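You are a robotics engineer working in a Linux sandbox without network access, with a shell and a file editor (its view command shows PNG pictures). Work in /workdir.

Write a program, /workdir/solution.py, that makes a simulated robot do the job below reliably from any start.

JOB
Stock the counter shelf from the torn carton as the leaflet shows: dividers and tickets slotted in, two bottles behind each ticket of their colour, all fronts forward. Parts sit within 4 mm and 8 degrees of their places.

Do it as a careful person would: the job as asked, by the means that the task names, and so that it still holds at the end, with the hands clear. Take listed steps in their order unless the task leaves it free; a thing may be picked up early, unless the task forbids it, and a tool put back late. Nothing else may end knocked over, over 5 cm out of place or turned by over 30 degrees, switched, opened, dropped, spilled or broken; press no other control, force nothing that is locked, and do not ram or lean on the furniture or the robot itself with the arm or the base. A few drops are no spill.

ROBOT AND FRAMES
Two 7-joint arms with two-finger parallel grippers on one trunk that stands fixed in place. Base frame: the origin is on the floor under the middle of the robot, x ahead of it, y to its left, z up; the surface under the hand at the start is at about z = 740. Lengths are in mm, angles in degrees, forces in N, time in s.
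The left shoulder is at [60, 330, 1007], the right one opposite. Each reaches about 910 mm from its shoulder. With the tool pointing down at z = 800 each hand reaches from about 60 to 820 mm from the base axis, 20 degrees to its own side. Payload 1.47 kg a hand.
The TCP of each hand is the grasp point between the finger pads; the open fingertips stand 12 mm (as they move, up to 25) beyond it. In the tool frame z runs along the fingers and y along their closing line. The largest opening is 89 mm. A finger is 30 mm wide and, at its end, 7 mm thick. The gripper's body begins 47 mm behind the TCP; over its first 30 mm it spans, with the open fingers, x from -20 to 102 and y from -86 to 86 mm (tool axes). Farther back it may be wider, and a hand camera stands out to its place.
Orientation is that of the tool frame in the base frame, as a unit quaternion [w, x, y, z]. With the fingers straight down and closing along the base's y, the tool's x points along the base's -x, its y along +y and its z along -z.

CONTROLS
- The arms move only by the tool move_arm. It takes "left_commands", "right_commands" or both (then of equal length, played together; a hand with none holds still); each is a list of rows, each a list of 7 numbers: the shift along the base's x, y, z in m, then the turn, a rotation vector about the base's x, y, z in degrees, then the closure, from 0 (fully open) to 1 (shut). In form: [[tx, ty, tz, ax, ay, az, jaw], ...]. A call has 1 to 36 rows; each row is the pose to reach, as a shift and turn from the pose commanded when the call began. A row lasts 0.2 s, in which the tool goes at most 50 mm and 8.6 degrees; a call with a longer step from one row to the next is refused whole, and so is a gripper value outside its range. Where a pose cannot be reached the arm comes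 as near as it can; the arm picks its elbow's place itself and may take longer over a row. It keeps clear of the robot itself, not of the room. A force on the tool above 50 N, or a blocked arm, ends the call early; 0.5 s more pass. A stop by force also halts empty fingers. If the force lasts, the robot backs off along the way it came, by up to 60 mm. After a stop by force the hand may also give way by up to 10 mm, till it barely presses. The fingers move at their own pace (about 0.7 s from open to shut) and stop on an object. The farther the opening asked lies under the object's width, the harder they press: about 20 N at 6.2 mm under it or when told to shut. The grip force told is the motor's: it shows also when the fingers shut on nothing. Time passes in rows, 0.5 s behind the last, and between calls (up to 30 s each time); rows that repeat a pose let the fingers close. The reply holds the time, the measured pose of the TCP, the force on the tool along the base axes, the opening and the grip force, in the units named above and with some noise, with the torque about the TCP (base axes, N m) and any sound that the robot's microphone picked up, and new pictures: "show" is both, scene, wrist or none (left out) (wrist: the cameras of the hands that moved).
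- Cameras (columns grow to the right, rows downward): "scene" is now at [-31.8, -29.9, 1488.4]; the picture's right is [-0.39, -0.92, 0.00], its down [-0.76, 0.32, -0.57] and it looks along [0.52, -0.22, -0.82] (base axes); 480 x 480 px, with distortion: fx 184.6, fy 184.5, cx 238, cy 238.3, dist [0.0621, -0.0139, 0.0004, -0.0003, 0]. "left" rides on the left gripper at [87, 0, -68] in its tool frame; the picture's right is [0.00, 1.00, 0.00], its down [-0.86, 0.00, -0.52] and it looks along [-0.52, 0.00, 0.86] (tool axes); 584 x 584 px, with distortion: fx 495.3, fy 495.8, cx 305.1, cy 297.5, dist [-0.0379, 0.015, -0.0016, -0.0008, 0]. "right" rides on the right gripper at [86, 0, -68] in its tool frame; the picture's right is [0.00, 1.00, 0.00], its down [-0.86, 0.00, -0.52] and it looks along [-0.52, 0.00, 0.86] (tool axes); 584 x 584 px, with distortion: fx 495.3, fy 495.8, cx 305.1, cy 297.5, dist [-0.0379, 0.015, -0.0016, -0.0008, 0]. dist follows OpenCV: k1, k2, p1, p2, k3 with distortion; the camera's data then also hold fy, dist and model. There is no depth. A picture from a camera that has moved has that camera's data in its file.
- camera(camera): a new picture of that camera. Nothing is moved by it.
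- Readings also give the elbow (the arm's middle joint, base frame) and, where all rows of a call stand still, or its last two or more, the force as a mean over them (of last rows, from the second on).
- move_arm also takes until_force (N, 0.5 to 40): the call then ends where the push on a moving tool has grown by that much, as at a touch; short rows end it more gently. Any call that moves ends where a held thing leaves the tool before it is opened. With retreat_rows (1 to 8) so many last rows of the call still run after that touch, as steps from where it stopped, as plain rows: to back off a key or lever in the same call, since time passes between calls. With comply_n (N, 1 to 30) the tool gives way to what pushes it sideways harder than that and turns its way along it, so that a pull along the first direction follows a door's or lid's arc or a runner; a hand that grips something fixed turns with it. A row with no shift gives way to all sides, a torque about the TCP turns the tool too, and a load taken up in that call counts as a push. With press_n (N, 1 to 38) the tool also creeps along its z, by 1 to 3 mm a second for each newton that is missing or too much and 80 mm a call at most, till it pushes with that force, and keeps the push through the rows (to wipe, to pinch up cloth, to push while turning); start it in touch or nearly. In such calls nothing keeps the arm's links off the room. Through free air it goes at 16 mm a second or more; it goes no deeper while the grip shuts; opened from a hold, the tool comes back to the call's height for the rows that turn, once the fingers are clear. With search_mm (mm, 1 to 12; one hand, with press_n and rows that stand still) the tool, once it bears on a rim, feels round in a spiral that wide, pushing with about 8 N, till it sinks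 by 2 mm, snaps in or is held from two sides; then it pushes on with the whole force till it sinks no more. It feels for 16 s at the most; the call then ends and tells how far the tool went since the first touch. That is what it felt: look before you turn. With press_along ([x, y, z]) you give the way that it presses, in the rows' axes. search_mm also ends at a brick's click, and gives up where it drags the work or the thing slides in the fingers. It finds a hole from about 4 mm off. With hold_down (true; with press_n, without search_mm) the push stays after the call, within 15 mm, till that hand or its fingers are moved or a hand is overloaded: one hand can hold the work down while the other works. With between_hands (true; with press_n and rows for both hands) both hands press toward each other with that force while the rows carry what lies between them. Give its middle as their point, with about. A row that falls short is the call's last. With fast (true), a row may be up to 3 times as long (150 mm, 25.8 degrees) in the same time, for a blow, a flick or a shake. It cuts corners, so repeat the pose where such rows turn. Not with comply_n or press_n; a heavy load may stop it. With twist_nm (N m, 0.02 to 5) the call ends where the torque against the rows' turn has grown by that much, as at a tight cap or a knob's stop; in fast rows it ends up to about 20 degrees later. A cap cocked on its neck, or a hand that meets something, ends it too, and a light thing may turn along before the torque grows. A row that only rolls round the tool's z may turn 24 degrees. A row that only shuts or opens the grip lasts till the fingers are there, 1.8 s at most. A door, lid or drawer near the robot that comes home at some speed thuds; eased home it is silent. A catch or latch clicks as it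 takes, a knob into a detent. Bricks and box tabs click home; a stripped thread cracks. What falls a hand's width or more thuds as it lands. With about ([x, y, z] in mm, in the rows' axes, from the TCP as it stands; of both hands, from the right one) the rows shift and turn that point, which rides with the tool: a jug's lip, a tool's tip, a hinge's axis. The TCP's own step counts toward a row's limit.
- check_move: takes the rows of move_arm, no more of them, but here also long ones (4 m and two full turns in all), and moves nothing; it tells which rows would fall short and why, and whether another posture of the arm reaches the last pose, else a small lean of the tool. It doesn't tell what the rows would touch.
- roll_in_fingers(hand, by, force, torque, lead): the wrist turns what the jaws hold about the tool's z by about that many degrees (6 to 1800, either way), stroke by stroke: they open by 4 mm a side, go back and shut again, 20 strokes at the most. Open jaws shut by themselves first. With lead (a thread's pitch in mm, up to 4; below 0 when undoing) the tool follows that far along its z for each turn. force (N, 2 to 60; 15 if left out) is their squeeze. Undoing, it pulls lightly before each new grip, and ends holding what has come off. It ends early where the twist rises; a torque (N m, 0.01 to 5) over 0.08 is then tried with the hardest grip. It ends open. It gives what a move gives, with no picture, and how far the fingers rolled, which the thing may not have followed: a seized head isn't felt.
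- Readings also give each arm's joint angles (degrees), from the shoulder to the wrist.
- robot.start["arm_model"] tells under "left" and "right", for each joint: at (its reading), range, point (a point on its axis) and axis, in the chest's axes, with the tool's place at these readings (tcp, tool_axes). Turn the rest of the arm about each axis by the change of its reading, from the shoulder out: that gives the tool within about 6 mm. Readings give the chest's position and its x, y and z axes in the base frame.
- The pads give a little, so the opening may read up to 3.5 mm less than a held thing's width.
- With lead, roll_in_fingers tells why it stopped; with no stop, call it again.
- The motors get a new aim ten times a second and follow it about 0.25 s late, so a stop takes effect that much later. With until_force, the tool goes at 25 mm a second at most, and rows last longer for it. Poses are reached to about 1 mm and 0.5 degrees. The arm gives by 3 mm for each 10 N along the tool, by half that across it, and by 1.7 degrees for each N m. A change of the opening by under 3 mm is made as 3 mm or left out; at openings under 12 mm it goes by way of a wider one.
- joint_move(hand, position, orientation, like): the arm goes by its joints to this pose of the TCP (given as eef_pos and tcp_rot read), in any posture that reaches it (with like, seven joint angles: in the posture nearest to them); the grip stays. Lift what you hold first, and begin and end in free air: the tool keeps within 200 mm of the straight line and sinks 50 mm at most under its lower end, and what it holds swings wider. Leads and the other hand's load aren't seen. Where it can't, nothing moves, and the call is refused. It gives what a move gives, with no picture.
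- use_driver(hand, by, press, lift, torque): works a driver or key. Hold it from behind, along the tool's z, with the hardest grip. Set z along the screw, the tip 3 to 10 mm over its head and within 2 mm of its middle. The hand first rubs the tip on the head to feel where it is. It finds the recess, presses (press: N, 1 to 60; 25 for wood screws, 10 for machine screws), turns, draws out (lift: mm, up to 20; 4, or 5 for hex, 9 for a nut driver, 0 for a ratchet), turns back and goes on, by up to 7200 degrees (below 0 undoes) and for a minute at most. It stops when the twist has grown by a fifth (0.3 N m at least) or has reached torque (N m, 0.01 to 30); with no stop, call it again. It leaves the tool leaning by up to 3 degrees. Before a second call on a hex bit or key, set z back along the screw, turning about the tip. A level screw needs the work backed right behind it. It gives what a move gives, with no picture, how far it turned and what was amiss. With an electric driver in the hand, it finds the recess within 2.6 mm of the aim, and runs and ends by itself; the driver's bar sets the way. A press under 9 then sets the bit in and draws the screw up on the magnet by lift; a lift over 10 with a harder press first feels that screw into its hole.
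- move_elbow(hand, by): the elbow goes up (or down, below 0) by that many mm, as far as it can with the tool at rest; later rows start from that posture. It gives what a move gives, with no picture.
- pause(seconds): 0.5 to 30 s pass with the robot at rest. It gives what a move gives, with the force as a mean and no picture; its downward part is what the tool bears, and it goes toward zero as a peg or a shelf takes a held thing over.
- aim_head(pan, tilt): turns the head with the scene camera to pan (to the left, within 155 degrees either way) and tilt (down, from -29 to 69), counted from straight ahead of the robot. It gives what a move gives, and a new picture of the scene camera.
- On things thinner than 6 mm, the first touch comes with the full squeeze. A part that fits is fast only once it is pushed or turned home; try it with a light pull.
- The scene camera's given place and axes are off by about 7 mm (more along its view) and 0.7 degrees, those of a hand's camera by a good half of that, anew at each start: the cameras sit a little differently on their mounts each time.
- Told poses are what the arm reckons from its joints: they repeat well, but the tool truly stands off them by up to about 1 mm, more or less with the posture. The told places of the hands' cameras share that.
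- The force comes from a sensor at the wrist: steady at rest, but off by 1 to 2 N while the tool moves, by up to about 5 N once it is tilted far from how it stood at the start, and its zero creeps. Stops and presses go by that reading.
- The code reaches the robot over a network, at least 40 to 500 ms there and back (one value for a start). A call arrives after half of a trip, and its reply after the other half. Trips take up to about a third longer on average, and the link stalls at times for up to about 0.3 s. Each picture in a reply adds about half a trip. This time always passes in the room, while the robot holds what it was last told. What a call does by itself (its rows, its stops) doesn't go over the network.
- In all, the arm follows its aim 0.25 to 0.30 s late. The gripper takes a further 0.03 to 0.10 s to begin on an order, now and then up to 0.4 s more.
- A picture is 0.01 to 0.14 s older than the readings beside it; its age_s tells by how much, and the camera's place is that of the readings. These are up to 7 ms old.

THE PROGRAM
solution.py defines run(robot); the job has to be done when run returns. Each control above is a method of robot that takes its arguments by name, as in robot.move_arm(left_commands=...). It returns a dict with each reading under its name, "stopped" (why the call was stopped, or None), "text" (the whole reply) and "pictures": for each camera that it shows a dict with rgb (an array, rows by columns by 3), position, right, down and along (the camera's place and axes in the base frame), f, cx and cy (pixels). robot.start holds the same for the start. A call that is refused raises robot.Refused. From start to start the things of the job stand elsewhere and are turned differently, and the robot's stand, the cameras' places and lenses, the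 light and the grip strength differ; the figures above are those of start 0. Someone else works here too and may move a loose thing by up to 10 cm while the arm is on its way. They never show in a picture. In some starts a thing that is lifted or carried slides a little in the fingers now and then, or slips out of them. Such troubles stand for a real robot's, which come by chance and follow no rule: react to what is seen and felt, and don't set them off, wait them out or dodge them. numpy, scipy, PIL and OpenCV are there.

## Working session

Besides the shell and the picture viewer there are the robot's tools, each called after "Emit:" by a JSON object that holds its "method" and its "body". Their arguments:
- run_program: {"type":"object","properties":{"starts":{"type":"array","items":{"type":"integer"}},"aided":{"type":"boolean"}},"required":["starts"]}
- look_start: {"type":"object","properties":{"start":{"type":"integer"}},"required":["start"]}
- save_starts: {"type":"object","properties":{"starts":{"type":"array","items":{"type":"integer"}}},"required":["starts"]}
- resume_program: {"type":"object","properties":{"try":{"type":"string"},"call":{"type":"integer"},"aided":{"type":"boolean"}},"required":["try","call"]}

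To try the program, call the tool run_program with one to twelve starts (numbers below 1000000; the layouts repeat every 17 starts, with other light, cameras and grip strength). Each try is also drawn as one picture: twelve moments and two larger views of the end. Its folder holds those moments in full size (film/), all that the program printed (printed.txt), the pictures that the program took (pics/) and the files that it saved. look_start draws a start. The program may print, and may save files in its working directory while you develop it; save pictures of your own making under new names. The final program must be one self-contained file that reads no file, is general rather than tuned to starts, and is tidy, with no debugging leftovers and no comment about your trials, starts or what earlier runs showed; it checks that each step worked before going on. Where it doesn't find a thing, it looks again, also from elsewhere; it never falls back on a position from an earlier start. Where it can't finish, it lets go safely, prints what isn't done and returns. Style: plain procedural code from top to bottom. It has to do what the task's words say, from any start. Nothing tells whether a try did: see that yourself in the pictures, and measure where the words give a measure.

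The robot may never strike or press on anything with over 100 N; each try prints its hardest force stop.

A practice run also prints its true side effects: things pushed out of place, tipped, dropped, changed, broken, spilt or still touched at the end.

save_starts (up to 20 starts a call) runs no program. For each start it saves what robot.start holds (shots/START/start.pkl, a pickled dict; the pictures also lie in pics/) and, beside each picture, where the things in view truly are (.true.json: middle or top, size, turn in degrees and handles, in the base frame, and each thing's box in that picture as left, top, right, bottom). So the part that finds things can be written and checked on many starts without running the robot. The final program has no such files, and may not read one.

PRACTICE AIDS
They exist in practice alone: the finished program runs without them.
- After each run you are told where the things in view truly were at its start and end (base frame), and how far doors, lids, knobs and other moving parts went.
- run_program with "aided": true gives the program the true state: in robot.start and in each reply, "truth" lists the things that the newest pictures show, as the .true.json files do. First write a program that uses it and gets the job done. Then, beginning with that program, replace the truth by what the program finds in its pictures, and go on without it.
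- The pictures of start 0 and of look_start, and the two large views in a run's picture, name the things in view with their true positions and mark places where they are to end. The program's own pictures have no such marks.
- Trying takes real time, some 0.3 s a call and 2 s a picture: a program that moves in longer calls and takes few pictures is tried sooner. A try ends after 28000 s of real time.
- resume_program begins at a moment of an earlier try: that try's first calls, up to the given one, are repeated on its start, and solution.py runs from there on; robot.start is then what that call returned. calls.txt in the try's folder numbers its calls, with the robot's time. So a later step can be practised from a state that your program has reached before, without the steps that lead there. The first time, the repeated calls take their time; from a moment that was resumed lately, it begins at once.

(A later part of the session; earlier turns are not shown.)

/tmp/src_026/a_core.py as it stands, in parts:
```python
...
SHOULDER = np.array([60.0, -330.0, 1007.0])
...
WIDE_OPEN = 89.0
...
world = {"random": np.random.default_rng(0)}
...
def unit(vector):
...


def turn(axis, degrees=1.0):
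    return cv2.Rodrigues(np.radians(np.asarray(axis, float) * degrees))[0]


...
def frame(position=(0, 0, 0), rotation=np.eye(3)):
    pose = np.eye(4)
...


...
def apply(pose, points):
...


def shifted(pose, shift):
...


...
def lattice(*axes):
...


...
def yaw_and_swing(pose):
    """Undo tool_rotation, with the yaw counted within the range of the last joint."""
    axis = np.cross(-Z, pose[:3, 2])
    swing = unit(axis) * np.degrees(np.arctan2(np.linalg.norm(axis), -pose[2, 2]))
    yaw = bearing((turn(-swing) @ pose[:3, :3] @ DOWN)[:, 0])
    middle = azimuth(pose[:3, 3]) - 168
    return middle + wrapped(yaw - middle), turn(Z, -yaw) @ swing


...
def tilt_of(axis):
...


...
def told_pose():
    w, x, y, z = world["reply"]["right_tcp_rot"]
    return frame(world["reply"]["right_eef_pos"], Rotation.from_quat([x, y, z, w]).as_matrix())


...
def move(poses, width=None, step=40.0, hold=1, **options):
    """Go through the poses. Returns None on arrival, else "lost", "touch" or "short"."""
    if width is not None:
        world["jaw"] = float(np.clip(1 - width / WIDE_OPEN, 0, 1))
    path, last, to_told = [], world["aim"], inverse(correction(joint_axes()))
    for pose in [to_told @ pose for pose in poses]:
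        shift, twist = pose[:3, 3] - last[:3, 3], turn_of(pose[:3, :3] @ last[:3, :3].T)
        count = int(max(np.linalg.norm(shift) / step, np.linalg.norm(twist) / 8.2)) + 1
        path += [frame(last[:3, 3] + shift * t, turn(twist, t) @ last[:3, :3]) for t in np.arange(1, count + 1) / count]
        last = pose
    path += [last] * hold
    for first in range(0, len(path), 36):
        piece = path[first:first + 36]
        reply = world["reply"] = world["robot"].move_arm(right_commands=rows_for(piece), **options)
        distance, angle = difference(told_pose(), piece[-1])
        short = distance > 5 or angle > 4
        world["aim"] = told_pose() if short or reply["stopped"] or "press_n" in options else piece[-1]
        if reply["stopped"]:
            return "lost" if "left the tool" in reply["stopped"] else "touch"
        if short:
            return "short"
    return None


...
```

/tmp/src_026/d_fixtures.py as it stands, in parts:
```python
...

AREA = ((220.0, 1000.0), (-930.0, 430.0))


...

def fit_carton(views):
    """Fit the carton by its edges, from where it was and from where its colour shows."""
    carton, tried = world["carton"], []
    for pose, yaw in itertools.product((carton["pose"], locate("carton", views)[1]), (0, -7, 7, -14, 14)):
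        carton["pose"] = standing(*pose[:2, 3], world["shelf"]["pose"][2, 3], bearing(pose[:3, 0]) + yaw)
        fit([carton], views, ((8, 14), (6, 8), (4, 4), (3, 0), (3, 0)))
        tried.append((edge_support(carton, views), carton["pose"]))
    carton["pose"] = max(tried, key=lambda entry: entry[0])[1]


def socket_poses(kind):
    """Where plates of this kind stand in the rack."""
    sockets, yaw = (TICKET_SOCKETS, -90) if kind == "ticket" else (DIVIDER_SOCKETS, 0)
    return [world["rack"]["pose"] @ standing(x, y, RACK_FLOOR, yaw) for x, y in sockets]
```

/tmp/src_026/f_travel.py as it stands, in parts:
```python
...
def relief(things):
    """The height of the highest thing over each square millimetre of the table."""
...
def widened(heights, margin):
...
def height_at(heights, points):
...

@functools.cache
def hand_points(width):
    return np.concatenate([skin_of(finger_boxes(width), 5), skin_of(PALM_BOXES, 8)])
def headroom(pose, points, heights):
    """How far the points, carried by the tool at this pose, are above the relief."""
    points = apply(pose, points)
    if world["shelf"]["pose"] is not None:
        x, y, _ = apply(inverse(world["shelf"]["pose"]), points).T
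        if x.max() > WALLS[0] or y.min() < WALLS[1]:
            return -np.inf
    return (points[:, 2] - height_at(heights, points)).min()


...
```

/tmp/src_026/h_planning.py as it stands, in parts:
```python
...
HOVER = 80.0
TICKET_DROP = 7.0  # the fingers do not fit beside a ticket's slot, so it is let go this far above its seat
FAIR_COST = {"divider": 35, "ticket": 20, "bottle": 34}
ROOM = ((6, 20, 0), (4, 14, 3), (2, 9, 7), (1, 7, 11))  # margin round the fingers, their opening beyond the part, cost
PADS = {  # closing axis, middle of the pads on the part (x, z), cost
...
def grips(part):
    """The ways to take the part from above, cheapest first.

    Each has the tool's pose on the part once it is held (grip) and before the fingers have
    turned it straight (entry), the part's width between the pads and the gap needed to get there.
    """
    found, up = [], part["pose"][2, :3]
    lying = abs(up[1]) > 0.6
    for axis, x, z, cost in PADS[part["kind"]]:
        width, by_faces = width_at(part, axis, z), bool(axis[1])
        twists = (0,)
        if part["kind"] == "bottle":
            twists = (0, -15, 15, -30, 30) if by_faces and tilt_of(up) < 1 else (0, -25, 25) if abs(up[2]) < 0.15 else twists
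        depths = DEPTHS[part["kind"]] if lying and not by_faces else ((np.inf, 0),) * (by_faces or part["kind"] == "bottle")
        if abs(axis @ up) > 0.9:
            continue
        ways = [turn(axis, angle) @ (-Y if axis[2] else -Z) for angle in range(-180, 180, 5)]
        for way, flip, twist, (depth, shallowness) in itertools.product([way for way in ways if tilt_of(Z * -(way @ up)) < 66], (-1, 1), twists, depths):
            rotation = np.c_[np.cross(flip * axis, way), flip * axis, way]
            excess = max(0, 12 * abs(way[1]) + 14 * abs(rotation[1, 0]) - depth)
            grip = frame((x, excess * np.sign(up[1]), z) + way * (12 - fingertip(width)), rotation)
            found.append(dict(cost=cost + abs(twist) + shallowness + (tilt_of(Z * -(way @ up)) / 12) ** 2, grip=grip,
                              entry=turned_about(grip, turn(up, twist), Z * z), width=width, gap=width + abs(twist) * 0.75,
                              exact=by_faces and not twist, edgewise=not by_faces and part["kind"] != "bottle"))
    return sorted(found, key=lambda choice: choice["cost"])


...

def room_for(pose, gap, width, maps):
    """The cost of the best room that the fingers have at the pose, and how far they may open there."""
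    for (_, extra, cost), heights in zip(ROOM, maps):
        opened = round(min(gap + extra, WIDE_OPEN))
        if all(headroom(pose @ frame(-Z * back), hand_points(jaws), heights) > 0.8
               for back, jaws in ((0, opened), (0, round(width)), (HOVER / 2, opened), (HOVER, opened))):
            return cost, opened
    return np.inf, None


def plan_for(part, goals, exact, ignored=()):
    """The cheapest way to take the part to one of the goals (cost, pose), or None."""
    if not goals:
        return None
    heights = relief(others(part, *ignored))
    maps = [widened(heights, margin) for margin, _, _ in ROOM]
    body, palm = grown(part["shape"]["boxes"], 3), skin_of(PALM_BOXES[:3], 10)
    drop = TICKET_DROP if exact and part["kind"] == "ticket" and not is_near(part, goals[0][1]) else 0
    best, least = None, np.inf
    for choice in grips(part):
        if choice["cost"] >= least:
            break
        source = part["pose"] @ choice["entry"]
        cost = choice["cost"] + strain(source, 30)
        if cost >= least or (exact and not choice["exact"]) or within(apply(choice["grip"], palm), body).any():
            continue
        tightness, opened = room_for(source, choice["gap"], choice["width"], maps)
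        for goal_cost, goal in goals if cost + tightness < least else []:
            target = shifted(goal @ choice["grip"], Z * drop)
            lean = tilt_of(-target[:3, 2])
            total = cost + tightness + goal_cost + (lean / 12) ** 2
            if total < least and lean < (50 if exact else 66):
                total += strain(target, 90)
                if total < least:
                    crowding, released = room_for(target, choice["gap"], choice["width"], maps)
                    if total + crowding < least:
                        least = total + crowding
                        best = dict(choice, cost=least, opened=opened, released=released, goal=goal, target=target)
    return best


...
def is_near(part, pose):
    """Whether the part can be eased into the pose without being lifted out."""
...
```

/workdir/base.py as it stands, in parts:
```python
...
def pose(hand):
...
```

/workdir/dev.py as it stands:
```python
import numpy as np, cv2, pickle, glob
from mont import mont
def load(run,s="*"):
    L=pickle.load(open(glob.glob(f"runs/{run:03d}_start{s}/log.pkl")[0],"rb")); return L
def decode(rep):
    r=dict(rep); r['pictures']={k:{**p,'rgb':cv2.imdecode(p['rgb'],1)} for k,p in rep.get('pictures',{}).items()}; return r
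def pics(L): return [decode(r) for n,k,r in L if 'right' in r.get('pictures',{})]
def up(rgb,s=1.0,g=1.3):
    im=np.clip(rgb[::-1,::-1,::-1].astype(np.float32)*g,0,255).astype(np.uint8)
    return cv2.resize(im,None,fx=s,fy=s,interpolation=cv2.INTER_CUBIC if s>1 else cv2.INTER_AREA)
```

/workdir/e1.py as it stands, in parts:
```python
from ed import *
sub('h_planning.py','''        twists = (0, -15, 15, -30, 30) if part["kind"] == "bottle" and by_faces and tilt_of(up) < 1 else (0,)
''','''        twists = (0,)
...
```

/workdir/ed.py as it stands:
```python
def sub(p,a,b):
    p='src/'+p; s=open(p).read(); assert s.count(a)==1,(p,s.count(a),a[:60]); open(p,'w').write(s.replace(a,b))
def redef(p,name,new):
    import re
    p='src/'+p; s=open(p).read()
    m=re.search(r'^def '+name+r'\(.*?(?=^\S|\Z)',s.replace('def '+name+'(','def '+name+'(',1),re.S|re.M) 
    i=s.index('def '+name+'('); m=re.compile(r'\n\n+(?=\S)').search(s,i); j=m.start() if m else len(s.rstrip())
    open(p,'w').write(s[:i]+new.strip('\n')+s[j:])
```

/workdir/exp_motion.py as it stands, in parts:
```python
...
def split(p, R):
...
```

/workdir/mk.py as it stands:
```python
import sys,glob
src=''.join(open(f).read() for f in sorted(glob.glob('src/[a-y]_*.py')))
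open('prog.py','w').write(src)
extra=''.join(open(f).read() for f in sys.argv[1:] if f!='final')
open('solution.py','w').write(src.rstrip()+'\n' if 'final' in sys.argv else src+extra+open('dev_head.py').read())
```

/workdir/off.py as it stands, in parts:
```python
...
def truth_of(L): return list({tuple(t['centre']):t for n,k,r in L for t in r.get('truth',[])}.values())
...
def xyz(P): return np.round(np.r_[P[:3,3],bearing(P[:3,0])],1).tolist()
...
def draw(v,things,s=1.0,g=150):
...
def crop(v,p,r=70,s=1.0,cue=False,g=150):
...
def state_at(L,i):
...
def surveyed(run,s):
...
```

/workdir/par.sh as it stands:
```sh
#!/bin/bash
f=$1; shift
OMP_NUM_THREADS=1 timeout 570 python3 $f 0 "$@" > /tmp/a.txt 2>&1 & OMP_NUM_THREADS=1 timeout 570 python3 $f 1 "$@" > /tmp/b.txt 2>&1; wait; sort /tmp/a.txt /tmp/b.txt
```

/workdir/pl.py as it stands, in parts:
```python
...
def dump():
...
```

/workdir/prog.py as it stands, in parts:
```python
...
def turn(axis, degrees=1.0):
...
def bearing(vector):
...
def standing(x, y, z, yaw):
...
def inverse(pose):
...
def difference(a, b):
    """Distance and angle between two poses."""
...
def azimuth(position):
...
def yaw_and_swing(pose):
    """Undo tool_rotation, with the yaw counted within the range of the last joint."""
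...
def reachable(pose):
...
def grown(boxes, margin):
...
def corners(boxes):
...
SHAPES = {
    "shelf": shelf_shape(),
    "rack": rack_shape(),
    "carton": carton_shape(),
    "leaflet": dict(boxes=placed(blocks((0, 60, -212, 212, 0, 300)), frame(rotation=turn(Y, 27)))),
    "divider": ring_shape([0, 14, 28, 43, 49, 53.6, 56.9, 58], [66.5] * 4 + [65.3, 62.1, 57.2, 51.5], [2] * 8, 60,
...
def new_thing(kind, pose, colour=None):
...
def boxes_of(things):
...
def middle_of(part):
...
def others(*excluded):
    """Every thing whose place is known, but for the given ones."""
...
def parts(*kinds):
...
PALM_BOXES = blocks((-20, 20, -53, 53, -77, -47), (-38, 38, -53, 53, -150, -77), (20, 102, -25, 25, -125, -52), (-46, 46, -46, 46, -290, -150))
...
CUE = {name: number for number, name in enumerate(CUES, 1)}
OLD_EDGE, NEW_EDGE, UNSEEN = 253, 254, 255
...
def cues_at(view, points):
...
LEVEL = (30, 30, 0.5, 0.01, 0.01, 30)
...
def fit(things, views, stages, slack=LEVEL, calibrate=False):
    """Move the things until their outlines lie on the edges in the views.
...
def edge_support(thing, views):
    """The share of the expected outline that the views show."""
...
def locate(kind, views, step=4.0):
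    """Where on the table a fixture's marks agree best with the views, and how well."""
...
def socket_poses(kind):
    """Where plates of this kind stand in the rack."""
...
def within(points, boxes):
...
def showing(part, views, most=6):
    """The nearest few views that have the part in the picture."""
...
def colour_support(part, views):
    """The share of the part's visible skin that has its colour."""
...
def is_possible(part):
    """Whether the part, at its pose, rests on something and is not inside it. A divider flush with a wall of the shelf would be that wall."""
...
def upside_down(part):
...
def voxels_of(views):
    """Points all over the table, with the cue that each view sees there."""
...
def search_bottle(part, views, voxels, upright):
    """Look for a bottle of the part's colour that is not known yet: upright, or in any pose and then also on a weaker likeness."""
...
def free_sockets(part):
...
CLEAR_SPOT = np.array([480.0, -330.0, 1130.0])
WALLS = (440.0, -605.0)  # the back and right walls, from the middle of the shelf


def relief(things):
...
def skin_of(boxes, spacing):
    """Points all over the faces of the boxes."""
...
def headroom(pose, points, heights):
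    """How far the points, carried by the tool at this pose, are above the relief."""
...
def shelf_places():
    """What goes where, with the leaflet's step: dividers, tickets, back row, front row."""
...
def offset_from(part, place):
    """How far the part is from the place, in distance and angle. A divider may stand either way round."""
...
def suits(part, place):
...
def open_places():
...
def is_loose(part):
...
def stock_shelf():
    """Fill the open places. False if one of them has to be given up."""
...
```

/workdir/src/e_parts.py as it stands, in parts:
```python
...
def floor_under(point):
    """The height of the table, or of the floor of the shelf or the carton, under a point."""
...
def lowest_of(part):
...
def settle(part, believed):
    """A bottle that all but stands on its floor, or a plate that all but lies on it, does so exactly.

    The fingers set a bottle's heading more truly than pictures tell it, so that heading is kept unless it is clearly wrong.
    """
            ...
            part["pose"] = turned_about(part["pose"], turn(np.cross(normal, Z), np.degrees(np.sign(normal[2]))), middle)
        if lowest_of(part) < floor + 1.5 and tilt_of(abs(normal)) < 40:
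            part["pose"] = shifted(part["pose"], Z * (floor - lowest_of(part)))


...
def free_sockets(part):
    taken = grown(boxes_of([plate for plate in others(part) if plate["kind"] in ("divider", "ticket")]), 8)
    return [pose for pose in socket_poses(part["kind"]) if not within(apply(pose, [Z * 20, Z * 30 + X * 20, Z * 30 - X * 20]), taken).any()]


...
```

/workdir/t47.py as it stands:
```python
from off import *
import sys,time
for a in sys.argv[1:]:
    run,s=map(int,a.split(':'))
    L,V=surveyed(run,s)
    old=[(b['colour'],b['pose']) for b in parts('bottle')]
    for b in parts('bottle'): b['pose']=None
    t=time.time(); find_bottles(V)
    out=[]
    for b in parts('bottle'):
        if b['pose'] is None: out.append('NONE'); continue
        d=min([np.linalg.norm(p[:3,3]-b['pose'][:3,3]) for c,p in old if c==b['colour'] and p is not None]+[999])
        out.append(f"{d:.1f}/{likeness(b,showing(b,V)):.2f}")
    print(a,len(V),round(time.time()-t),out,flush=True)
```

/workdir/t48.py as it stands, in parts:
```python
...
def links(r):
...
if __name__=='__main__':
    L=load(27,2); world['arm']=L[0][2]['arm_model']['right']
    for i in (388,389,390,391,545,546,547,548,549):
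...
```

View /workdir/v/a.png

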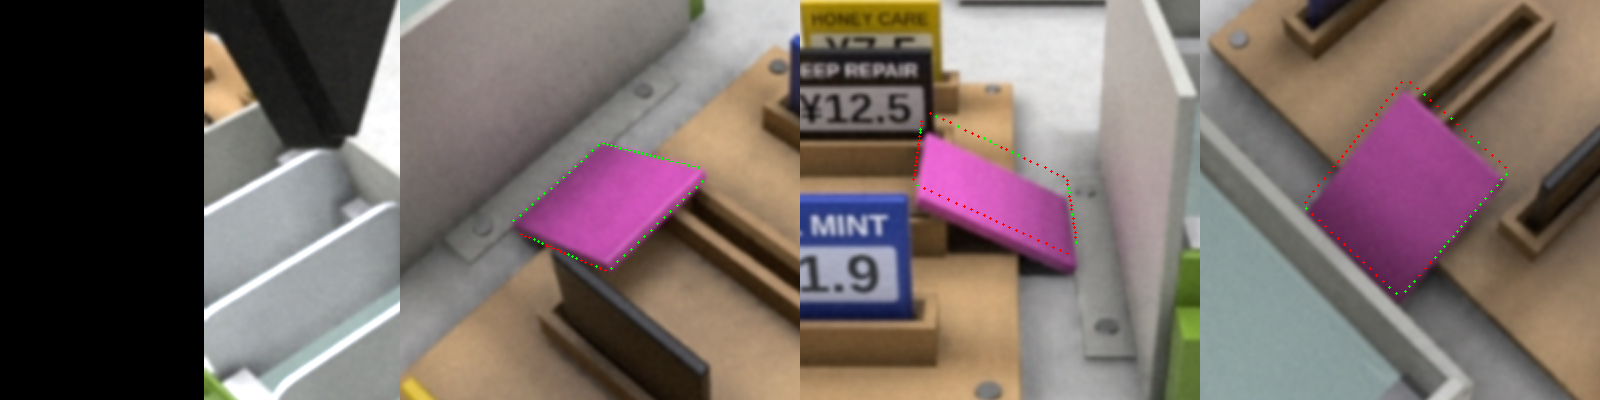

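```bash
cd /workdir && python3 - <<'EOF'
from ed import *
sub('e_parts.py','''        if lowest_of(part) < floor + 1.5 and tilt_of(abs(normal)) < 40:
            part["pose"] = shifted(part["pose"], Z * (floor - lowest_of(part)))
''','''        gap = min(point[2] - floor_under(point) for point in corners(boxes_of([part]))[0])
        if -3 < gap < 1.5 and tilt_of(abs(normal)) < 40:
            part["pose"] = shifted(part["pose"], -Z * gap)
''')
redef('a_core.py','stretch','''def wrist_of(pose):
    """The frame of the wrist's joints, which lie behind the hand and off its axis toward the shoulder."""
    behind = pose[:3, 3] - 247 * pose[:3, 2]
    inward = unit(SHOULDER - behind - pose[:3, 2] * ((SHOULDER - behind) @ pose[:3, 2]))
    return frame(behind + 76 * inward, np.c_[inward, np.cross(pose[:3, 2], inward), pose[:3, 2]])


def stretch(pose):
    return np.linalg.norm(wrist_of(pose)[:3, 3] - SHOULDER)
''')
sub('f_travel.py','''    """How far the points, carried by the tool at this pose, are above the relief."""
    points = apply(pose, points)
''','''    """How far the wrist and the points, carried by the tool at this pose, are above the relief."""
    points = np.r_[apply(pose, points), apply(wrist_of(pose), WRIST_POINTS)]
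''')
sub('f_travel.py','''@functools.cache
def hand_points''','''WRIST_POINTS = lattice(np.arange(0, 360, 20), np.arange(-100, 101, 10)).reshape(-1, 2)
WRIST_POINTS = np.c_[55 * np.cos(np.radians(WRIST_POINTS[:, 0])), WRIST_POINTS[:, 1], 55 * np.sin(np.radians(WRIST_POINTS[:, 0]))]


@functools.cache
def hand_points''')
EOF
python3 mk.py; cat > t51.py <<'EOF'
from off import *
from t48 import links
import sys,os
for d in sys.argv[1:]:
    run,s=map(int,d.split(':')); L=load(run,s); world['arm']=L[0][2]['arm_model']['right']; out=[]; err=[]; key=None
    for i,(n,k,r) in enumerate(L):
        if n!='move_arm' or 'right_eef_pos' not in r or not r['state'][0] or r['state'][0][-1][2] is None: continue
        world['reply']=r; P=told_pose()
        if tilt_of(-P[:3,2])<28 or P[2,3]>900: continue
        state_at(L,i); H=widened(relief(others()),6); w=apply(wrist_of(P),WRIST_POINTS); c=(w[:,2]-height_at(H,w)).min()
        err.append(np.linalg.norm(links(r)[4][0]-wrist_of(P)[:3,3]))
        if c<25 or 'leant' in r['text']: out.append((i,round(c),round(tilt_of(-P[:3,2])),'LEANT' if 'leant' in r['text'] else ''))
    print(d,len(err),'wrist err',np.percentile(err,[50,90,100]).round() if err else '',str(out).replace(", ''",''),flush=True)
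EOF
python3 t51.py 27:2 27:7 27:13 > /tmp/o1 2>&1 & python3 t51.py 26:110 26:122 26:123 26:125 26:126 25:117 25:112 21:1 21:10 > /tmp/o2 2>&1; wait; cat /tmp/o1 /tmp/o2
```

```text
27:2 78 wrist err [ 37. 116. 130.] [(388, 5, 65), (389, -10, 65, 'LEANT'), (390, -9, 66, 'LEANT'), (391, -9, 66, 'LEANT'), (545, -7, 65), (546, -8, 66, 'LEANT'), (547, -21, 66, 'LEANT'), (548, -20, 66, 'LEANT')]
27:7 62 wrist err [ 42. 141. 152.] [(295, 7, 35), (296, 10, 35), (297, 12, 35), (300, 9, 55), (301, 9, 55), (382, 8, 35), (383, 12, 35), (384, 12, 35), (387, 10, 55), (388, 10, 55)]
27:13 65 wrist err [29. 61. 78.] [(764, 21, 65), (765, 22, 65), (766, 22, 65)]
26:110 5 wrist err [42. 56. 56.] []
26:122 5 wrist err [35. 41. 43.] []
26:123 9 wrist err [30. 35. 39.] []
26:125 0 wrist err  []
26:126 24 wrist err [ 26. 108. 137.] [(141, 17, 45), (142, 16, 45), (143, 16, 45)]
25:117 8 wrist err [18. 33. 43.] []
25:112 17 wrist err [40. 60. 63.] [(442, 2, 50), (444, -35, 50), (445, -35, 50)]
21:1 3 wrist err [51. 51. 51.] []
21:10 11 wrist err [36. 39. 39.] [(486, 5, 50), (488, -33, 50), (489, -33, 50)]
```

```bash
cd /workdir && python3 - <<'EOF'
from ed import *
sub('f_travel.py','''WRIST_POINTS = lattice(np.arange(0, 360, 20), np.arange(-100, 101, 10)).reshape(-1, 2)
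WRIST_POINTS = np.c_[55 * np.cos(np.radians(WRIST_POINTS[:, 0])), WRIST_POINTS[:, 1], 55 * np.sin(np.radians(WRIST_POINTS[:, 0]))]


''','')
sub('f_travel.py','''WALLS = (440.0, -605.0)  # the back and right walls, from the middle of the shelf
''','''WALLS = (440.0, -605.0)  # the back and right walls, from the middle of the shelf
WRIST_POINTS = np.array([turn(Y, angle) @ (55, y, 0) for angle in range(0, 360, 20) for y in range(-100, 101, 10)])
''')
EOF
python3 mk.py; cat > sim.py <<'EOF'
"""planner only: how many moves a fallen plate needs"""
from off import *
import sys,pickle,os,io,contextlib
import prog as P
P._LOG=[]
def worlds():
    if not os.path.exists('/tmp/worlds.pkl'):
        W=[]
        for run,s in ((26,110),(26,122),(26,123),(26,124),(26,125),(26,126),(25,117),(25,118),(25,119),(25,121),(25,112),(27,2),(27,7),(27,13)):
            L=load(run,s); i=next(i for i,(n,k,r) in enumerate(L) if 'state' in r and r['state'][0] and r['state'][0][-1][2] is not None); W.append((L[i][2]['state'][0],L[0][2]['arm_model']['right'],{k:v for k,v in L[i][2].items() if k!='pictures'}))
        pickle.dump(W,open('/tmp/worlds.pkl','wb'))
    return pickle.load(open('/tmp/worlds.pkl','rb'))
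def setup(w):
    T,arm,r=w; world['things']=[dict(new_thing(k,p,c),faced=True) for k,c,p,f in T]
    for t in world['things'][:4]: world[t['kind']]=t
    world.update(arm=arm,reply=r,zeros=np.zeros(7),mount=np.eye(4),mishap=None); world['aim']=told_pose(); world['places']=shelf_places()
trace=[]
def fake_inspect(p):
    p['views']=[1]
    if not p['faced'] and (p['kind']!='ticket' or p['pose'][2,1]<0.6):
        p['faced']=True
        if p.pop('flip',False): p['pose']=upside_down(p)
    return True
def fake_transfer(p,plan):
    trace.append(f"{p['kind'][0]}{round(tilt_of(-(p['pose']@plan['entry'])[:3,2]))}/{round(tilt_of(-plan['target'][:3,2]))}"+'e'*plan['edgewise']); p.update(pose=plan['goal'],views=[],moves=p['moves']+1); return 'set down'
def fake_drag(p,start,shift): trace.append(f'DRAG{round(np.linalg.norm(shift))}'); p.update(pose=shifted(p['pose'],shift),views=[])
P.inspect,P.transfer,P.drag=fake_inspect,fake_transfer,fake_drag
def solve(step):
    trace.clear(); world['places']=[q for q in world['places'] if q['step']<=step]
    with contextlib.redirect_stdout(io.StringIO()) as o: ok=P.stock_shelf()
    return ok,o.getvalue().count('NOPLAN')
def prepare(w,kind,n):
    """n parts of the kind are placed already; returns the next one"""
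    setup(w)
    for q in [q for q in world['places'] if q['step']<(kind=='ticket')]+[q for q in world['places'] if q['kind']==kind][:n]:
        p=min([p for p in parts(q['kind']) if suits(p,q) and is_loose(p)],key=lambda p:offset_from(p,q)[0]); p['pose']=q['pose']
    q=open_places()[0]; return min([p for p in parts(kind) if suits(p,q) and is_loose(p)],key=lambda p:offset_from(p,q)[0])
def rest(p,rng,xy):
    """a resting pose on the relief: the lowest of some random tilts"""
    H=relief(others(p)); h=p['shape']['height']; w=p['shape']['boxes'][0,4,0]; G=lattice(np.linspace(-w,w,27),[2.],np.linspace(-h/2,h/2,15)).reshape(-1,3)
    R0=turn(Z,rng.uniform(0,360)); best=(1e9,None)
    for t in [np.zeros(3)]+[np.r_[rng.normal(0,s,2),0] for s in (4,10,22) for _ in range(150)]:
        R=turn(t)@R0@turn(X,-90); q=G@R.T+np.r_[xy,0]; z=(height_at(H,q)-q[:,2]).max()
        if z<best[0]-.01: best=(z,R)
    return frame(np.r_[xy,best[0]],best[1]@turn(Z,180*(rng.random()<.5)))@frame(-Z*h/2)
if __name__=='__main__':
    half=int(sys.argv[1]); mode=sys.argv[2]; W=worlds()
    for n in [n for n in (map(int,sys.argv[4:]) if sys.argv[4:] else range(int(sys.argv[3]))) if n%2==half]:
        rng=np.random.default_rng(n); kind=('divider','ticket')[n//2%2]; p=prepare(W[rng.integers(len(W))],kind,rng.integers(3+(kind=='ticket'))); rack=world['rack']['pose']
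        if mode=='flip':
            S=[s for s in socket_poses(kind) if any(np.allclose(s,f) for f in free_sockets(p))]; p['pose']=S[rng.integers(len(S))]@standing(0,0,0,180*(rng.random()<.5)); p['pose']=upside_down(p)
        else:
            xy=apply(rack,(rng.uniform(-190,130),rng.uniform(-420,200),0))[:2]; p['pose']=rest(p,rng,xy); p.update(faced=False,flip=kind=='ticket' and rng.random()<.5)
        m=apply(inverse(rack),middle_of(p)).round(); tl=round(tilt_of(abs(p['pose'][:3,1]))); t=time.time(); ok,no=solve(int(kind=='ticket'))
        print(f'{n:3d}',kind[0],'rack',rack[:2,3].round(-1),'at',m,'tilt',tl,'OK' if ok else 'FAIL',f'noplan{no}' if no else '',' '.join(x for x in trace if not (x[0] in 'dt' and x[-1]!='e' and max(map(int,x[1:].split('/')))<25))[:90],round(time.time()-t),flush=True)
EOF
python3 -c "
from sim import *
worlds()"; ./par.sh sim.py flip 16 | sed 's/\. / /g; s/\.\]/]/g; s/  */ /g'
```

```text
 ~~~~~~~^^^^^^^^^^^^^^^^^^^^^^^^^^^^^^^^^^^^^^^^^^^^^^^^^^^^^^^^^^^^^^^
 ~~~~~~~^^^^^^^^^^^^^
 ~~~^^^^^^^^^^^^^^^^^^^^^^^^^^^^^^^^^^^^^^^^^^^^^^^^
 ~~~~~~~~~~~~~^~~~~~~~~~~~~~~~~~~~~~~~
 ~~~~~~~~~~~^^^^^^^^^^^^^
 ~~~~~~~~~~~^^
 distance, angle = offset_from(part, place)
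 q=open_places()[0]; return min([p for p in parts(kind) if suits(p,q) and is_loose(p)],key=lambda p:offset_from(p,q)[0])
 return [place for place in world["places"] if not any(sits_at(part, place) for part in parts(*KINDS))]
 return [place for place in world["places"] if not any(sits_at(part, place) for part in parts(*KINDS))]
 return min((difference(part["pose"] @ standing(0, 0, 0, yaw) @ middle, place["pose"] @ middle) for yaw in turns), key=lambda pair: pair[1])
 return min((difference(part["pose"] @ standing(0, 0, 0, yaw) @ middle, place["pose"] @ middle) for yaw in turns), key=lambda pair: pair[1])
 rng=np.random.default_rng(n); kind=('divider','ticket')[n//2%2]; p=prepare(W[rng.integers(len(W))],kind,rng.integers(3+(kind=='ticket'))); rack=world['rack']['pose']
 0 d rack [630 0] at [ 0 58 37] tilt 90 OK d45/45 d50/40 63
 1 d rack [580 50] at [-0 58 37] tilt 90 OK d45/45 d50/40 62
 2 t rack [630 0] at [-25 -72 29] tilt 90 OK noplan1 DRAG230 t60/30 t55/35 195
 3 t rack [630 0] at [-25 -72 29] tilt 90 OK noplan1 DRAG230 t60/30 t55/35 183
 4 d rack [630 -0] at [ 0 100 37] tilt 90 OK d45/45 d50/40 83
 5 d rack [630 0] at [ 0 16 37] tilt 90 OK d45/45 d50/40 81
 6 t rack [580 50] at [-25 -72 29] tilt 90 OK noplan1 DRAG190 t60/30 t55/35 214
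 File "/workdir/prog.py", line 1490, in <genexpr>
 File "/workdir/prog.py", line 1490, in offset_from
 File "/workdir/prog.py", line 1624, in sits_at
 File "/workdir/prog.py", line 1629, in <genexpr>
 File "/workdir/prog.py", line 1629, in open_places
 File "/workdir/sim.py", line 37, in prepare
 File "/workdir/sim.py", line 49, in <module>
Traceback (most recent call last):
ValueError: matmul: Input operand 0 does not have enough dimensions (has 0, gufunc core with signature (n?,k),(k,m?)->(n?,m?) requires 1)
```

```bash
cd /workdir && python3 - <<'EOF'
from ed import *
sub('e_parts.py','''    taken = grown(boxes_of([plate for plate in others(part) if plate["kind"] in ("divider", "ticket")]), 8)
    return [pose for pose in socket_poses(part["kind"]) if not''','''    """Where the rack has room for the plate. A ticket also fits into the near end of a divider's socket."""
    taken = grown(boxes_of([plate for plate in others(part) if plate["kind"] in ("divider", "ticket")]), 8)
    poses = socket_poses(part["kind"]) + [pose @ frame(-X * 35) for pose in socket_poses("divider") if part["kind"] == "ticket"]
    return [pose for pose in poses if not''')
EOF
python3 mk.py; sed -i 's/(26,124),//' sim.py; rm /tmp/worlds.pkl; python3 -c "
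from sim import *
print([sum(t[2] is None for t in w[0]) for w in worlds()])"; OMP_NUM_THREADS=1 python3 -m cProfile -o p.prof sim.py 0 flip 0 2 && python3 -c "
import pstats; pstats.Stats('p.prof').sort_stats('cumtime').print_stats(22)" | tail -26 | cut -c1-130
```

```text
[0, 0, 0, 0, 0, 0, 0, 0, 0, 0, 0, 0, 1]
  2 t rack [630.   0.] at [-25. -72.  29.] tilt 90 OK  t45/45 t40/50 198

   ncalls  tottime  percall  cumtime  percall filename:lineno(function)
    530/1    0.004    0.000  198.766  198.766 {built-in method builtins.exec}
        1    0.000    0.000  198.766  198.766 sim.py:1(<module>)
        1    0.000    0.000  198.266  198.266 sim.py:28(solve)
        1    0.000    0.000  198.266  198.266 /workdir/prog.py:1731(stock_shelf)
        6    0.015    0.003  198.240   33.040 /workdir/prog.py:1689(advance)
       64    1.871    0.029  198.161    3.096 /workdir/prog.py:1351(plan_for)
       20    0.002    0.000  151.529    7.576 /workdir/prog.py:1420(stages)
        3    0.046    0.015  149.270   49.757 /workdir/prog.py:1414(leading_to)
    68287    0.737    0.000   98.029    0.001 /workdir/prog.py:1341(room_for)
207841/207836    0.141    0.000   96.527    0.000 {built-in method builtins.all}
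   481862    1.414    0.000   96.479    0.000 /workdir/prog.py:1345(<genexpr>)
   274075    3.066    0.000   93.957    0.000 /workdir/prog.py:1078(headroom)
   122664    0.773    0.000   65.563    0.001 /workdir/prog.py:1334(strain)
   625350    6.372    0.000   54.472    0.000 /workdir/prog.py:108(wrist_of)
   277208    0.895    0.000   50.694    0.000 /workdir/prog.py:123(reachable)
   274075   16.962    0.000   34.354    0.000 /workdir/prog.py:1059(height_at)
   351275    0.765    0.000   32.506    0.000 /workdir/prog.py:115(stretch)
   302678    4.108    0.000   27.528    0.000 /workdir/prog.py:99(yaw_and_swing)
   893738   24.284    0.000   24.423    0.000 /workdir/prog.py:67(apply)
       64    3.085    0.048   20.097    0.314 /workdir/prog.py:1307(grips)
```

```bash
cd /workdir && python3 - <<'EOF'
from ed import *
sub('a_core.py','''def turn(axis, degrees=1.0):''','''def cross(a, b):
    """The cross product of two single vectors, for which numpy's own is slow."""
    return np.array([a[1] * b[2] - a[2] * b[1], a[2] * b[0] - a[0] * b[2], a[0] * b[1] - a[1] * b[0]])


def turn(axis, degrees=1.0):''')
sub('a_core.py','axis = np.cross(-Z, pose[:3, 2])','axis = cross(-Z, pose[:3, 2])')
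sub('a_core.py','np.c_[inward, np.cross(pose[:3, 2], inward), pose[:3, 2]])','np.transpose([inward, cross(pose[:3, 2], inward), pose[:3, 2]]))')
sub('h_planning.py','rotation = np.c_[np.cross(flip * axis, way), flip * axis, way]','rotation = np.transpose([cross(flip * axis, way), flip * axis, way])')
redef('h_planning.py','room_for','''def room_for(pose, gap, width, maps):
    """The cost of the best room that the fingers have at the pose, and how far they may open there."""
    best = (np.inf, None)
    for (_, extra, cost), heights in zip(ROOM, maps):
        opened = round(min(gap + extra, WIDE_OPEN))
        if any(headroom(pose @ frame(-Z * back), hand_points(jaws), heights) < 0.8
               for back, jaws in ((0, opened), (0, round(width)), (HOVER / 2, opened), (HOVER, opened))):
            break
        best = (cost, opened)
    return best
''')
sub('h_planning.py','ROOM = ((6, 20, 0), (4, 14, 3), (2, 9, 7), (1, 7, 11))','ROOM = ((1, 7, 11), (2, 9, 7), (4, 14, 3), (6, 20, 0))')
EOF
python3 mk.py; sed -i 's/,(27,13)):/):/' sim.py; rm /tmp/worlds.pkl; python3 -c "
from sim import *
worlds()"; python3 t47.py 27:13 & OMP_NUM_THREADS=1 python3 -m cProfile -o p.prof sim.py 0 flip 0 2 && python3 -c "
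import pstats; pstats.Stats('p.prof').sort_stats('cumtime').print_stats(22)" | tail -19 | cut -c1-130; wait
```

```text
27:13 29 31 ['0.0/0.87', '0.0/0.93', '0.0/0.94', '0.0/0.94', '0.0/0.90', 'NONE', '0.0/0.87', '0.0/0.90']
  2 t rack [630.   0.] at [-25. -72.  29.] tilt 90 OK  t45/45 t40/50 168
       64    1.923    0.030  168.183    2.628 /workdir/prog.py:1358(plan_for)
       20    0.002    0.000  133.947    6.697 /workdir/prog.py:1427(stages)
        3    0.060    0.020  133.064   44.355 /workdir/prog.py:1421(leading_to)
    68287    0.499    0.000  112.578    0.002 /workdir/prog.py:1346(room_for)
144996/144786    0.175    0.000  111.661    0.001 {built-in method builtins.any}
   530549    1.732    0.000  111.496    0.000 /workdir/prog.py:1351(<genexpr>)
   396454    3.944    0.000  108.318    0.000 /workdir/prog.py:1083(headroom)
   396454   23.027    0.000   47.890    0.000 /workdir/prog.py:1064(height_at)
  1260875   34.147    0.000   34.320    0.000 /workdir/prog.py:72(apply)
   122664    0.698    0.000   30.625    0.000 /workdir/prog.py:1339(strain)
   277208    0.787    0.000   23.512    0.000 /workdir/prog.py:128(reachable)
   747729    6.682    0.000   19.968    0.000 /workdir/prog.py:113(wrist_of)
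   302678    3.557    0.000   14.267    0.000 /workdir/prog.py:104(yaw_and_swing)
   402022    0.202    0.000   12.552    0.000 {method 'clip' of 'numpy.ndarray' objects}
```

```bash
cd /workdir && python3 - <<'EOF'
from ed import *
redef('h_planning.py','plan_for','''def plan_for(part, goals, exact, ignored=()):
    """The cheapest way to take the part to one of the goals (cost, pose), or None."""
    choices = [choice for choice in grips(part) if choice["exact"] or not exact]
    if not goals or not choices:
        return None
    heights = relief(others(part, *ignored))
    maps = [widened(heights, margin) for margin, _, _ in ROOM]
    body, palm = grown(part["shape"]["boxes"], 3), skin_of(PALM_BOXES[:3], 10)
    drop = TICKET_DROP if exact and part["kind"] == "ticket" and not is_near(part, goals[0][1]) else 0
    leans = np.degrees(np.arccos(np.clip(-np.array([choice["grip"][:3, 2] for choice in choices]) @ np.array([pose[2, :3] for _, pose in goals]).T, -1, 1)))
    costs = np.add.outer([choice["cost"] for choice in choices], [cost for cost, _ in goals]) + (leans / 12) ** 2
    costs[leans >= (50 if exact else 66)] = np.inf
    best, least = None, np.inf
    for i, j in zip(*np.unravel_index(costs.argsort(axis=None, kind="stable"), costs.shape)):
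        choice, goal = choices[i], goals[j][1]
        if costs[i, j] >= least:
            break
        if "opened" not in choice:
            choice["effort"], choice["opened"] = effort_at(part["pose"] @ choice["entry"], 30, choice, maps)
            choice["effort"] += np.inf if choice["opened"] and within(apply(choice["grip"], palm), body).any() else 0
        if costs[i, j] + choice["effort"] < least:
            target = shifted(goal @ choice["grip"], Z * drop)
            effort, released = effort_at(target, 90, choice, maps)
            if costs[i, j] + choice["effort"] + effort < least:
                least = costs[i, j] + choice["effort"] + effort
                best = dict(choice, cost=least, released=released, goal=goal, target=target)
    return best
''')
redef('h_planning.py','strain','')
redef('h_planning.py','room_for','''def effort_at(pose, rise, choice, maps):
    """How awkward it is to come to the pose along the fingers, to open them there and to rise from it, and how far they may open."""
    best = (np.inf, None)
    if not (reachable(pose) and reachable(pose @ frame(-Z * HOVER)) and reachable(shifted(pose, Z * rise))):
        return best
    strain = max(0, 280 - stretch(pose)) / 10 + max(0, abs(yaw_and_swing(pose)[0] - azimuth(pose[:3, 3]) + 168) - 110) / 8
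    for (_, extra, tightness), heights in zip(ROOM, maps):
        opened = round(min(choice["gap"] + extra, WIDE_OPEN))
        if any(headroom(pose @ frame(-Z * back), hand_points(jaws), heights) < 0.8
               for back, jaws in ((0, opened), (0, round(choice["width"])), (HOVER / 2, opened), (HOVER, opened))):
            break
        best = (strain + tightness, opened)
    return best
''')
sub('h_planning.py','''    return sorted(found, key=lambda choice: choice["cost"])''','''    return found''')
sub('h_planning.py','''"""The ways to take the part from above, cheapest first.''','''"""The ways to take the part from above.''')
EOF
grep -n "strain\|room_for" src/*.py; python3 - <<'EOF'
import re
s=open('/workdir/src/h_planning.py').read(); s=re.sub(r'\n{4,}','\n\n\n',s); open('/workdir/src/h_planning.py','w').write(s)
EOF
python3 mk.py; ./par.sh sim.py flip 16 | sed 's/\. / /g; s/\.\]/]/g; s/  */ /g'
```

```text
src/h_planning.py:61:    strain = max(0, 280 - stretch(pose)) / 10 + max(0, abs(yaw_and_swing(pose)[0] - azimuth(pose[:3, 3]) + 168) - 110) / 8
src/h_planning.py:67:        best = (strain + tightness, opened)
 0 d rack [630 0] at [ 0 58 37] tilt 90 OK d45/45 d50/40 12
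 1 d rack [580 50] at [-0 58 37] tilt 90 OK d45/45 d50/40 12
 2 t rack [630 0] at [-25 -72 29] tilt 90 OK t45/45 t40/50 20
 3 t rack [630 -0] at [-25 -72 29] tilt 90 OK t45/45 t40/50 17
 4 d rack [630 0] at [ 0 100 37] tilt 90 OK d45/45 d50/40 24
 5 d rack [630 0] at [ 0 16 37] tilt 90 OK d45/45 d50/40 24
 6 t rack [580 50] at [-25 -72 29] tilt 90 OK t45/45 t35/55 22
 7 t rack [640 150] at [ 75 -72 29] tilt 90 OK t30/60 t40/50 b0/0 44
 8 d rack [630 0] at [ 0 16 37] tilt 90 OK d45/45 d50/40 9
 9 d rack [580 50] at [ -0 100 37] tilt 90 OK d45/45 d50/40 20
 10 t rack [630 -0] at [-25 -72 29] tilt 90 OK t45/45 t40/50 27
 11 t rack [590 50] at [-25 -72 29] tilt 90 OK t45/45 t45/45 17
 12 d rack [640 -0] at [ 0 16 37] tilt 90 OK d45/45 d65/25 12
 13 d rack [630 0] at [ 0 100 37] tilt 90 OK d45/45 d50/40 25
 14 t rack [590 50] at [ 25 -72 29] tilt 90 OK t30/60 t35/55 26
 15 t rack [640 150] at [ 75 -72 29] tilt 90 OK t30/60 t40/50 b0/0 45
```

```bash
cd /workdir && cat > t52.py <<'EOF'
from off import *
L,V=surveyed(27,13)
b=[b for b in parts('bottle') if b['pose'] is None][0]
T=[t for t in truth_of(L[:70]) if 'shampoo' in t['name']]; print([t['centre'] for t in T])
bf=prog.best_fit
def spy(p,g,v,s):
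    r=bf(p,g,v,s); print('  try',g[0][:3,3].round(),'->',middle_of(p).round(),round(r,2),is_possible(p)); return r
prog.best_fit=spy
search_bottle(b,V,voxels_of(V),True)
b['pose']=standing(540,-586,745,172); print(bf(b,[b['pose']],V,LEVEL),middle_of(b),edge_support(b,showing(b,V)),colour_support(b,showing(b,V)))
cv2.imwrite('v/a.png',np.hstack([crop(v,middle_of(b),75,1.6) for v in showing(b,V)]))
EOF
python3 t52.py
```

```text
[[314.0, -383.0, 807.0], [712.0, -481.0, 812.0], [626.0, -597.0, 812.0], [583.0, -435.0, 812.0], [540.0, -586.0, 812.0], [709.0, -582.0, 812.0], [704.0, -307.0, 807.0], [320.0, -561.0, 807.0]]
  try [ 550. -582.  745.] -> [ 541. -586.  812.] 0.0 False
  try [ 700. -552.  745.] -> [ 707. -556.  813.] 0.31 True
  try [ 550. -612.  745.] -> [ 547. -618.  810.] 0.39 True
  try [ 526. -582.  740.] -> [ 539. -585.  807.] 0.0 False
  try [ 544. -558.  745.] -> [ 544. -555.  812.] 0.29 True
  try [ 562. -642.  745.] -> [ 557. -629.  812.] 0.36 True
0.0 [ 540.66713761 -585.890273    812.25604458] 0.8790243902439024 0.8579335793357934
```

```bash
cd /workdir && cat > t52.py <<'EOF'
from off import *
L,V=surveyed(27,13)
c=world['carton']; print(xyz(c['pose']),edge_support(c,V),xyz(locate('carton',V)[1]),[t for t in truth_of(L[:70]) if 'carton' in t['name']])
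b=[b for b in parts('bottle') if b['pose'] is None][0]; b['pose']=standing(540,-586,745,172)
print(apply(inverse(c['pose']),b['pose'][:3,3]))
near=[v for v in V if cues_at(v,c['pose'][:3,3])!=UNSEEN][:3]
cv2.imwrite('v/a.png',np.hstack([draw(v,[c],0.8) for v in near]))
i=max(i for i,e in enumerate(L) if 'state' in e[2]); print([xyz(L[j][2]['state'][0][2][2]) for j in (130,300,i)if 'state' in L[j][2]])
EOF
python3 t52.py
```

```text
[640.6, -526.1, 739.4, 5.8] 0.4700460829493088 [664.0, -518.0, 740.0, 21.0] [{'name': 'torn carton', 'centre': [630.0, -519.0, 782.0], 'size': [285.0, 250.0, 85.0], 'yaw': -90.0, 'tilt': 0, 'foot_top_z': [740.0, 825.0]}]
[-106.19834542  -49.39730269    5.59216214]
[[629.9, -521.2, 740.0, 0.1], [630.0, -521.2, 739.9, 0.1], [629.9, -521.1, 739.9, 0.1]]
```

View /workdir/v/a.png

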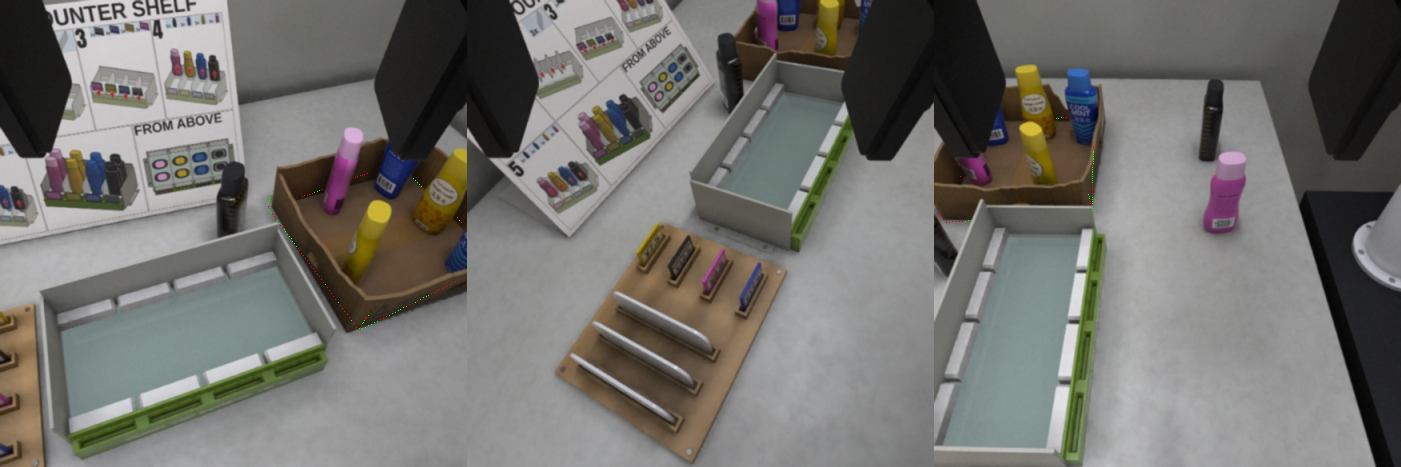

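```bash
cd /workdir && python3 - <<'EOF'
from ed import *
redef('d_fixtures.py','fit_carton','''def fit_carton(views):
    """Fit the carton by its edges: from where it was, else from all round where its colour shows."""
    carton, located, tried = world["carton"], locate("carton", views)[1], []
    guesses = [(*carton["pose"][:2, 3], bearing(carton["pose"][:3, 0]))]
    guesses += world["random"].normal((*located[:2, 3], bearing(located[:3, 0])), (18, 18, 13), (80, 3)).tolist()
    for x, y, yaw in guesses:
        carton["pose"] = standing(x, y, world["shelf"]["pose"][2, 3], yaw)
        fit([carton], views, ((8, 14), (6, 8), (4, 4), (3, 0), (3, 0)))
        tried.append((edge_support(carton, views), carton["pose"]))
        support, carton["pose"] = max(tried, key=lambda entry: entry[0])
        if support > CARTON_SURE:
            break
''')
sub('d_fixtures.py','AREA = ((220.0, 1000.0), (-930.0, 430.0))','AREA = ((220.0, 1000.0), (-930.0, 430.0))\nCARTON_SURE = 0.99')
EOF
python3 mk.py; cat > t53.py <<'EOF'
from off import *
import sys
es=prog.edge_support
for a in sys.argv[2:][int(sys.argv[1])::2]:
    L,V=surveyed(*map(int,a.split(':'))); c=world['carton']; old=xyz(c['pose'])
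    for b in parts('bottle'): b['pose']=None
    c['pose']=locate('carton',V[:15])[1]; loc=xyz(c['pose']); S=[]
    def spy(t,v):
        s=es(t,v); S.append((s,t['pose'])); return s
    prog.edge_support=spy; t=time.time(); fit_carton(V); prog.edge_support=es
    d=np.array([difference(p,c['pose']) for s,p in S]); good=(d[:,0]<2.5)&(d[:,1]<1); s=np.array([s for s,p in S])
    print(a,'old',old,'loc',loc,'new',xyz(c['pose']),len(S),'good',good.sum(),s[good].min().round(2),s.max().round(2),'bad max',s[(d[:,0]>4)|(d[:,1]>2)].max(initial=0).round(2),round(time.time()-t),flush=True)
EOF
./par.sh t53.py 27:13 27:2 27:7 26:110 26:122 26:123 26:124 26:125 26:126 25:112 25:117 25:118 25:119 25:121 | sed 's/, 7[34][0-9]\.[0-9]//g'
```

```text
25:112 old [648.7, -625.7, -0.1] loc [676.0, -642.0, -1.5] new [648.7, -625.7, -0.1] 81 good 4 0.81 0.81 bad max 0.63 20
25:117 old [599.4, -573.8, -0.0] loc [600.0, -586.0, -3.0] new [599.4, -573.8, -0.0] 81 good 8 0.83 0.84 bad max 0.64 21
25:118 old [599.4, -626.1, -0.1] loc [612.0, -642.0, 1.5] new [599.4, -626.1, -0.1] 81 good 1 0.79 0.79 bad max 0.5 21
25:119 old [650.6, -625.6, -0.1] loc [660.0, -638.0, 1.5] new [650.3, -625.5, 0.2] 81 good 18 0.72 0.83 bad max 0.63 20
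25:121 old [649.1, -624.1, 0.1] loc [644.0, -638.0, -1.5] new [649.2, -624.1, 0.0] 81 good 25 0.68 0.76 bad max 0.55 21
26:110 old [703.8, -571.6, -0.6] loc [668.0, -530.0, -58.5] new [652.1, -571.7, 0.4] 81 good 1 0.73 0.73 bad max 0.53 22
26:122 old [600.3, -576.2, 0.2] loc [612.0, -594.0, 3.0] new [600.1, -576.1, -0.1] 81 good 13 0.83 0.83 bad max 0.59 21
26:123 old [601.4, -525.3, 0.1] loc [600.0, -514.0, 1.5] new [601.4, -525.2, 0.0] 81 good 12 0.82 0.86 bad max 0.64 23
26:124 old [600.8, -574.9, -0.0] loc [604.0, -574.0, 9.0] new [608.0, -579.4, 6.9] 81 good 1 0.51 0.51 bad max 0.43 21
26:125 old [608.0, -582.5, -0.2] loc [620.0, -586.0, -9.0] new [608.0, -582.5, -0.2] 81 good 11 0.74 0.75 bad max 0.52 21
26:126 old [648.4, -494.0, 0.3] loc [644.0, -482.0, 1.5] new [648.4, -494.0, 0.3] 81 good 18 0.85 0.85 bad max 0.62 21
27:13 old [640.6, -526.1, 5.8] loc [664.0, -518.0, 19.5] new [629.7, -521.0, 0.1] 81 good 2 0.79 0.8 bad max 0.56 24
27:2 old [649.1, -623.4, -0.1] loc [644.0, -638.0, -1.5] new [649.1, -623.4, -0.1] 81 good 19 0.66 0.78 bad max 0.53 21
27:7 old [647.6, -497.6, 0.1] loc [644.0, -482.0, 1.5] new [647.5, -497.7, 0.1] 81 good 19 0.79 0.86 bad max 0.68 24
```

```bash
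cd /workdir && cat > mksurv.py <<'EOF'
from off import *
import sys,pickle
for a in sys.argv[2:][int(sys.argv[1])::2]:
    L,V=surveyed(*map(int,a.split(':')))
    pickle.dump(({k:v for k,v in world.items() if k!='reply'},[dict(v,tones=v['tones'].astype(np.float16)) for v in V]),open(f'/tmp/surv_{a}.pkl','wb'))
EOF
./par.sh mksurv.py 27:13 27:2 27:7 26:110 26:122 26:123 26:124 26:125 26:126 25:112 25:117 25:118 25:119 25:121; cat > sv.py <<'EOF'
from off import *
import pickle
def surveys(half=None,pat='*'):
    for f in sorted(glob.glob(f'/tmp/surv_{pat}.pkl'))[slice(half,None,2) if half is not None else slice(None)]:
        W,V=pickle.load(open(f,'rb')); world.update(W)
        for t in world['things']: t['shape']=SHAPES[t['colour'] if t['kind']=='bottle' else t['kind']]
        yield f[10:-4],[dict(v,tones=v['tones'].astype(np.float32)) for v in V]
EOF
python3 - <<'EOF'
from sv import *
ims=[]
for n,V in surveys():
    if n not in('26:110','26:124','27:13','25:118'): continue
    c=world['carton']['pose'][:3,3]; P=lattice(np.arange(200,-200,-1.5)+640,np.arange(200,-200,-1.5)+c[1],[742.])[:,:,0]
    C=np.array([cues_at(v,P) for v in V]); seen=(C!=UNSEEN).sum(0)+.5
    card=np.isin(C,[CUE['card'],CUE['wood']]).sum(0)/seen; bare=np.isin(C,[CUE['grey'],0]).sum(0)/seen
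    ims.append(np.vstack([card,np.sqrt(bare)]))
cv2.imwrite('v/a.png',np.hstack(ims)*255)
EOF
```

```text
[ WARN:0@2.098] global loadsave.cpp:1063 imwrite_ Unsupported depth image for selected encoder is fallbacked to CV_8U.
```

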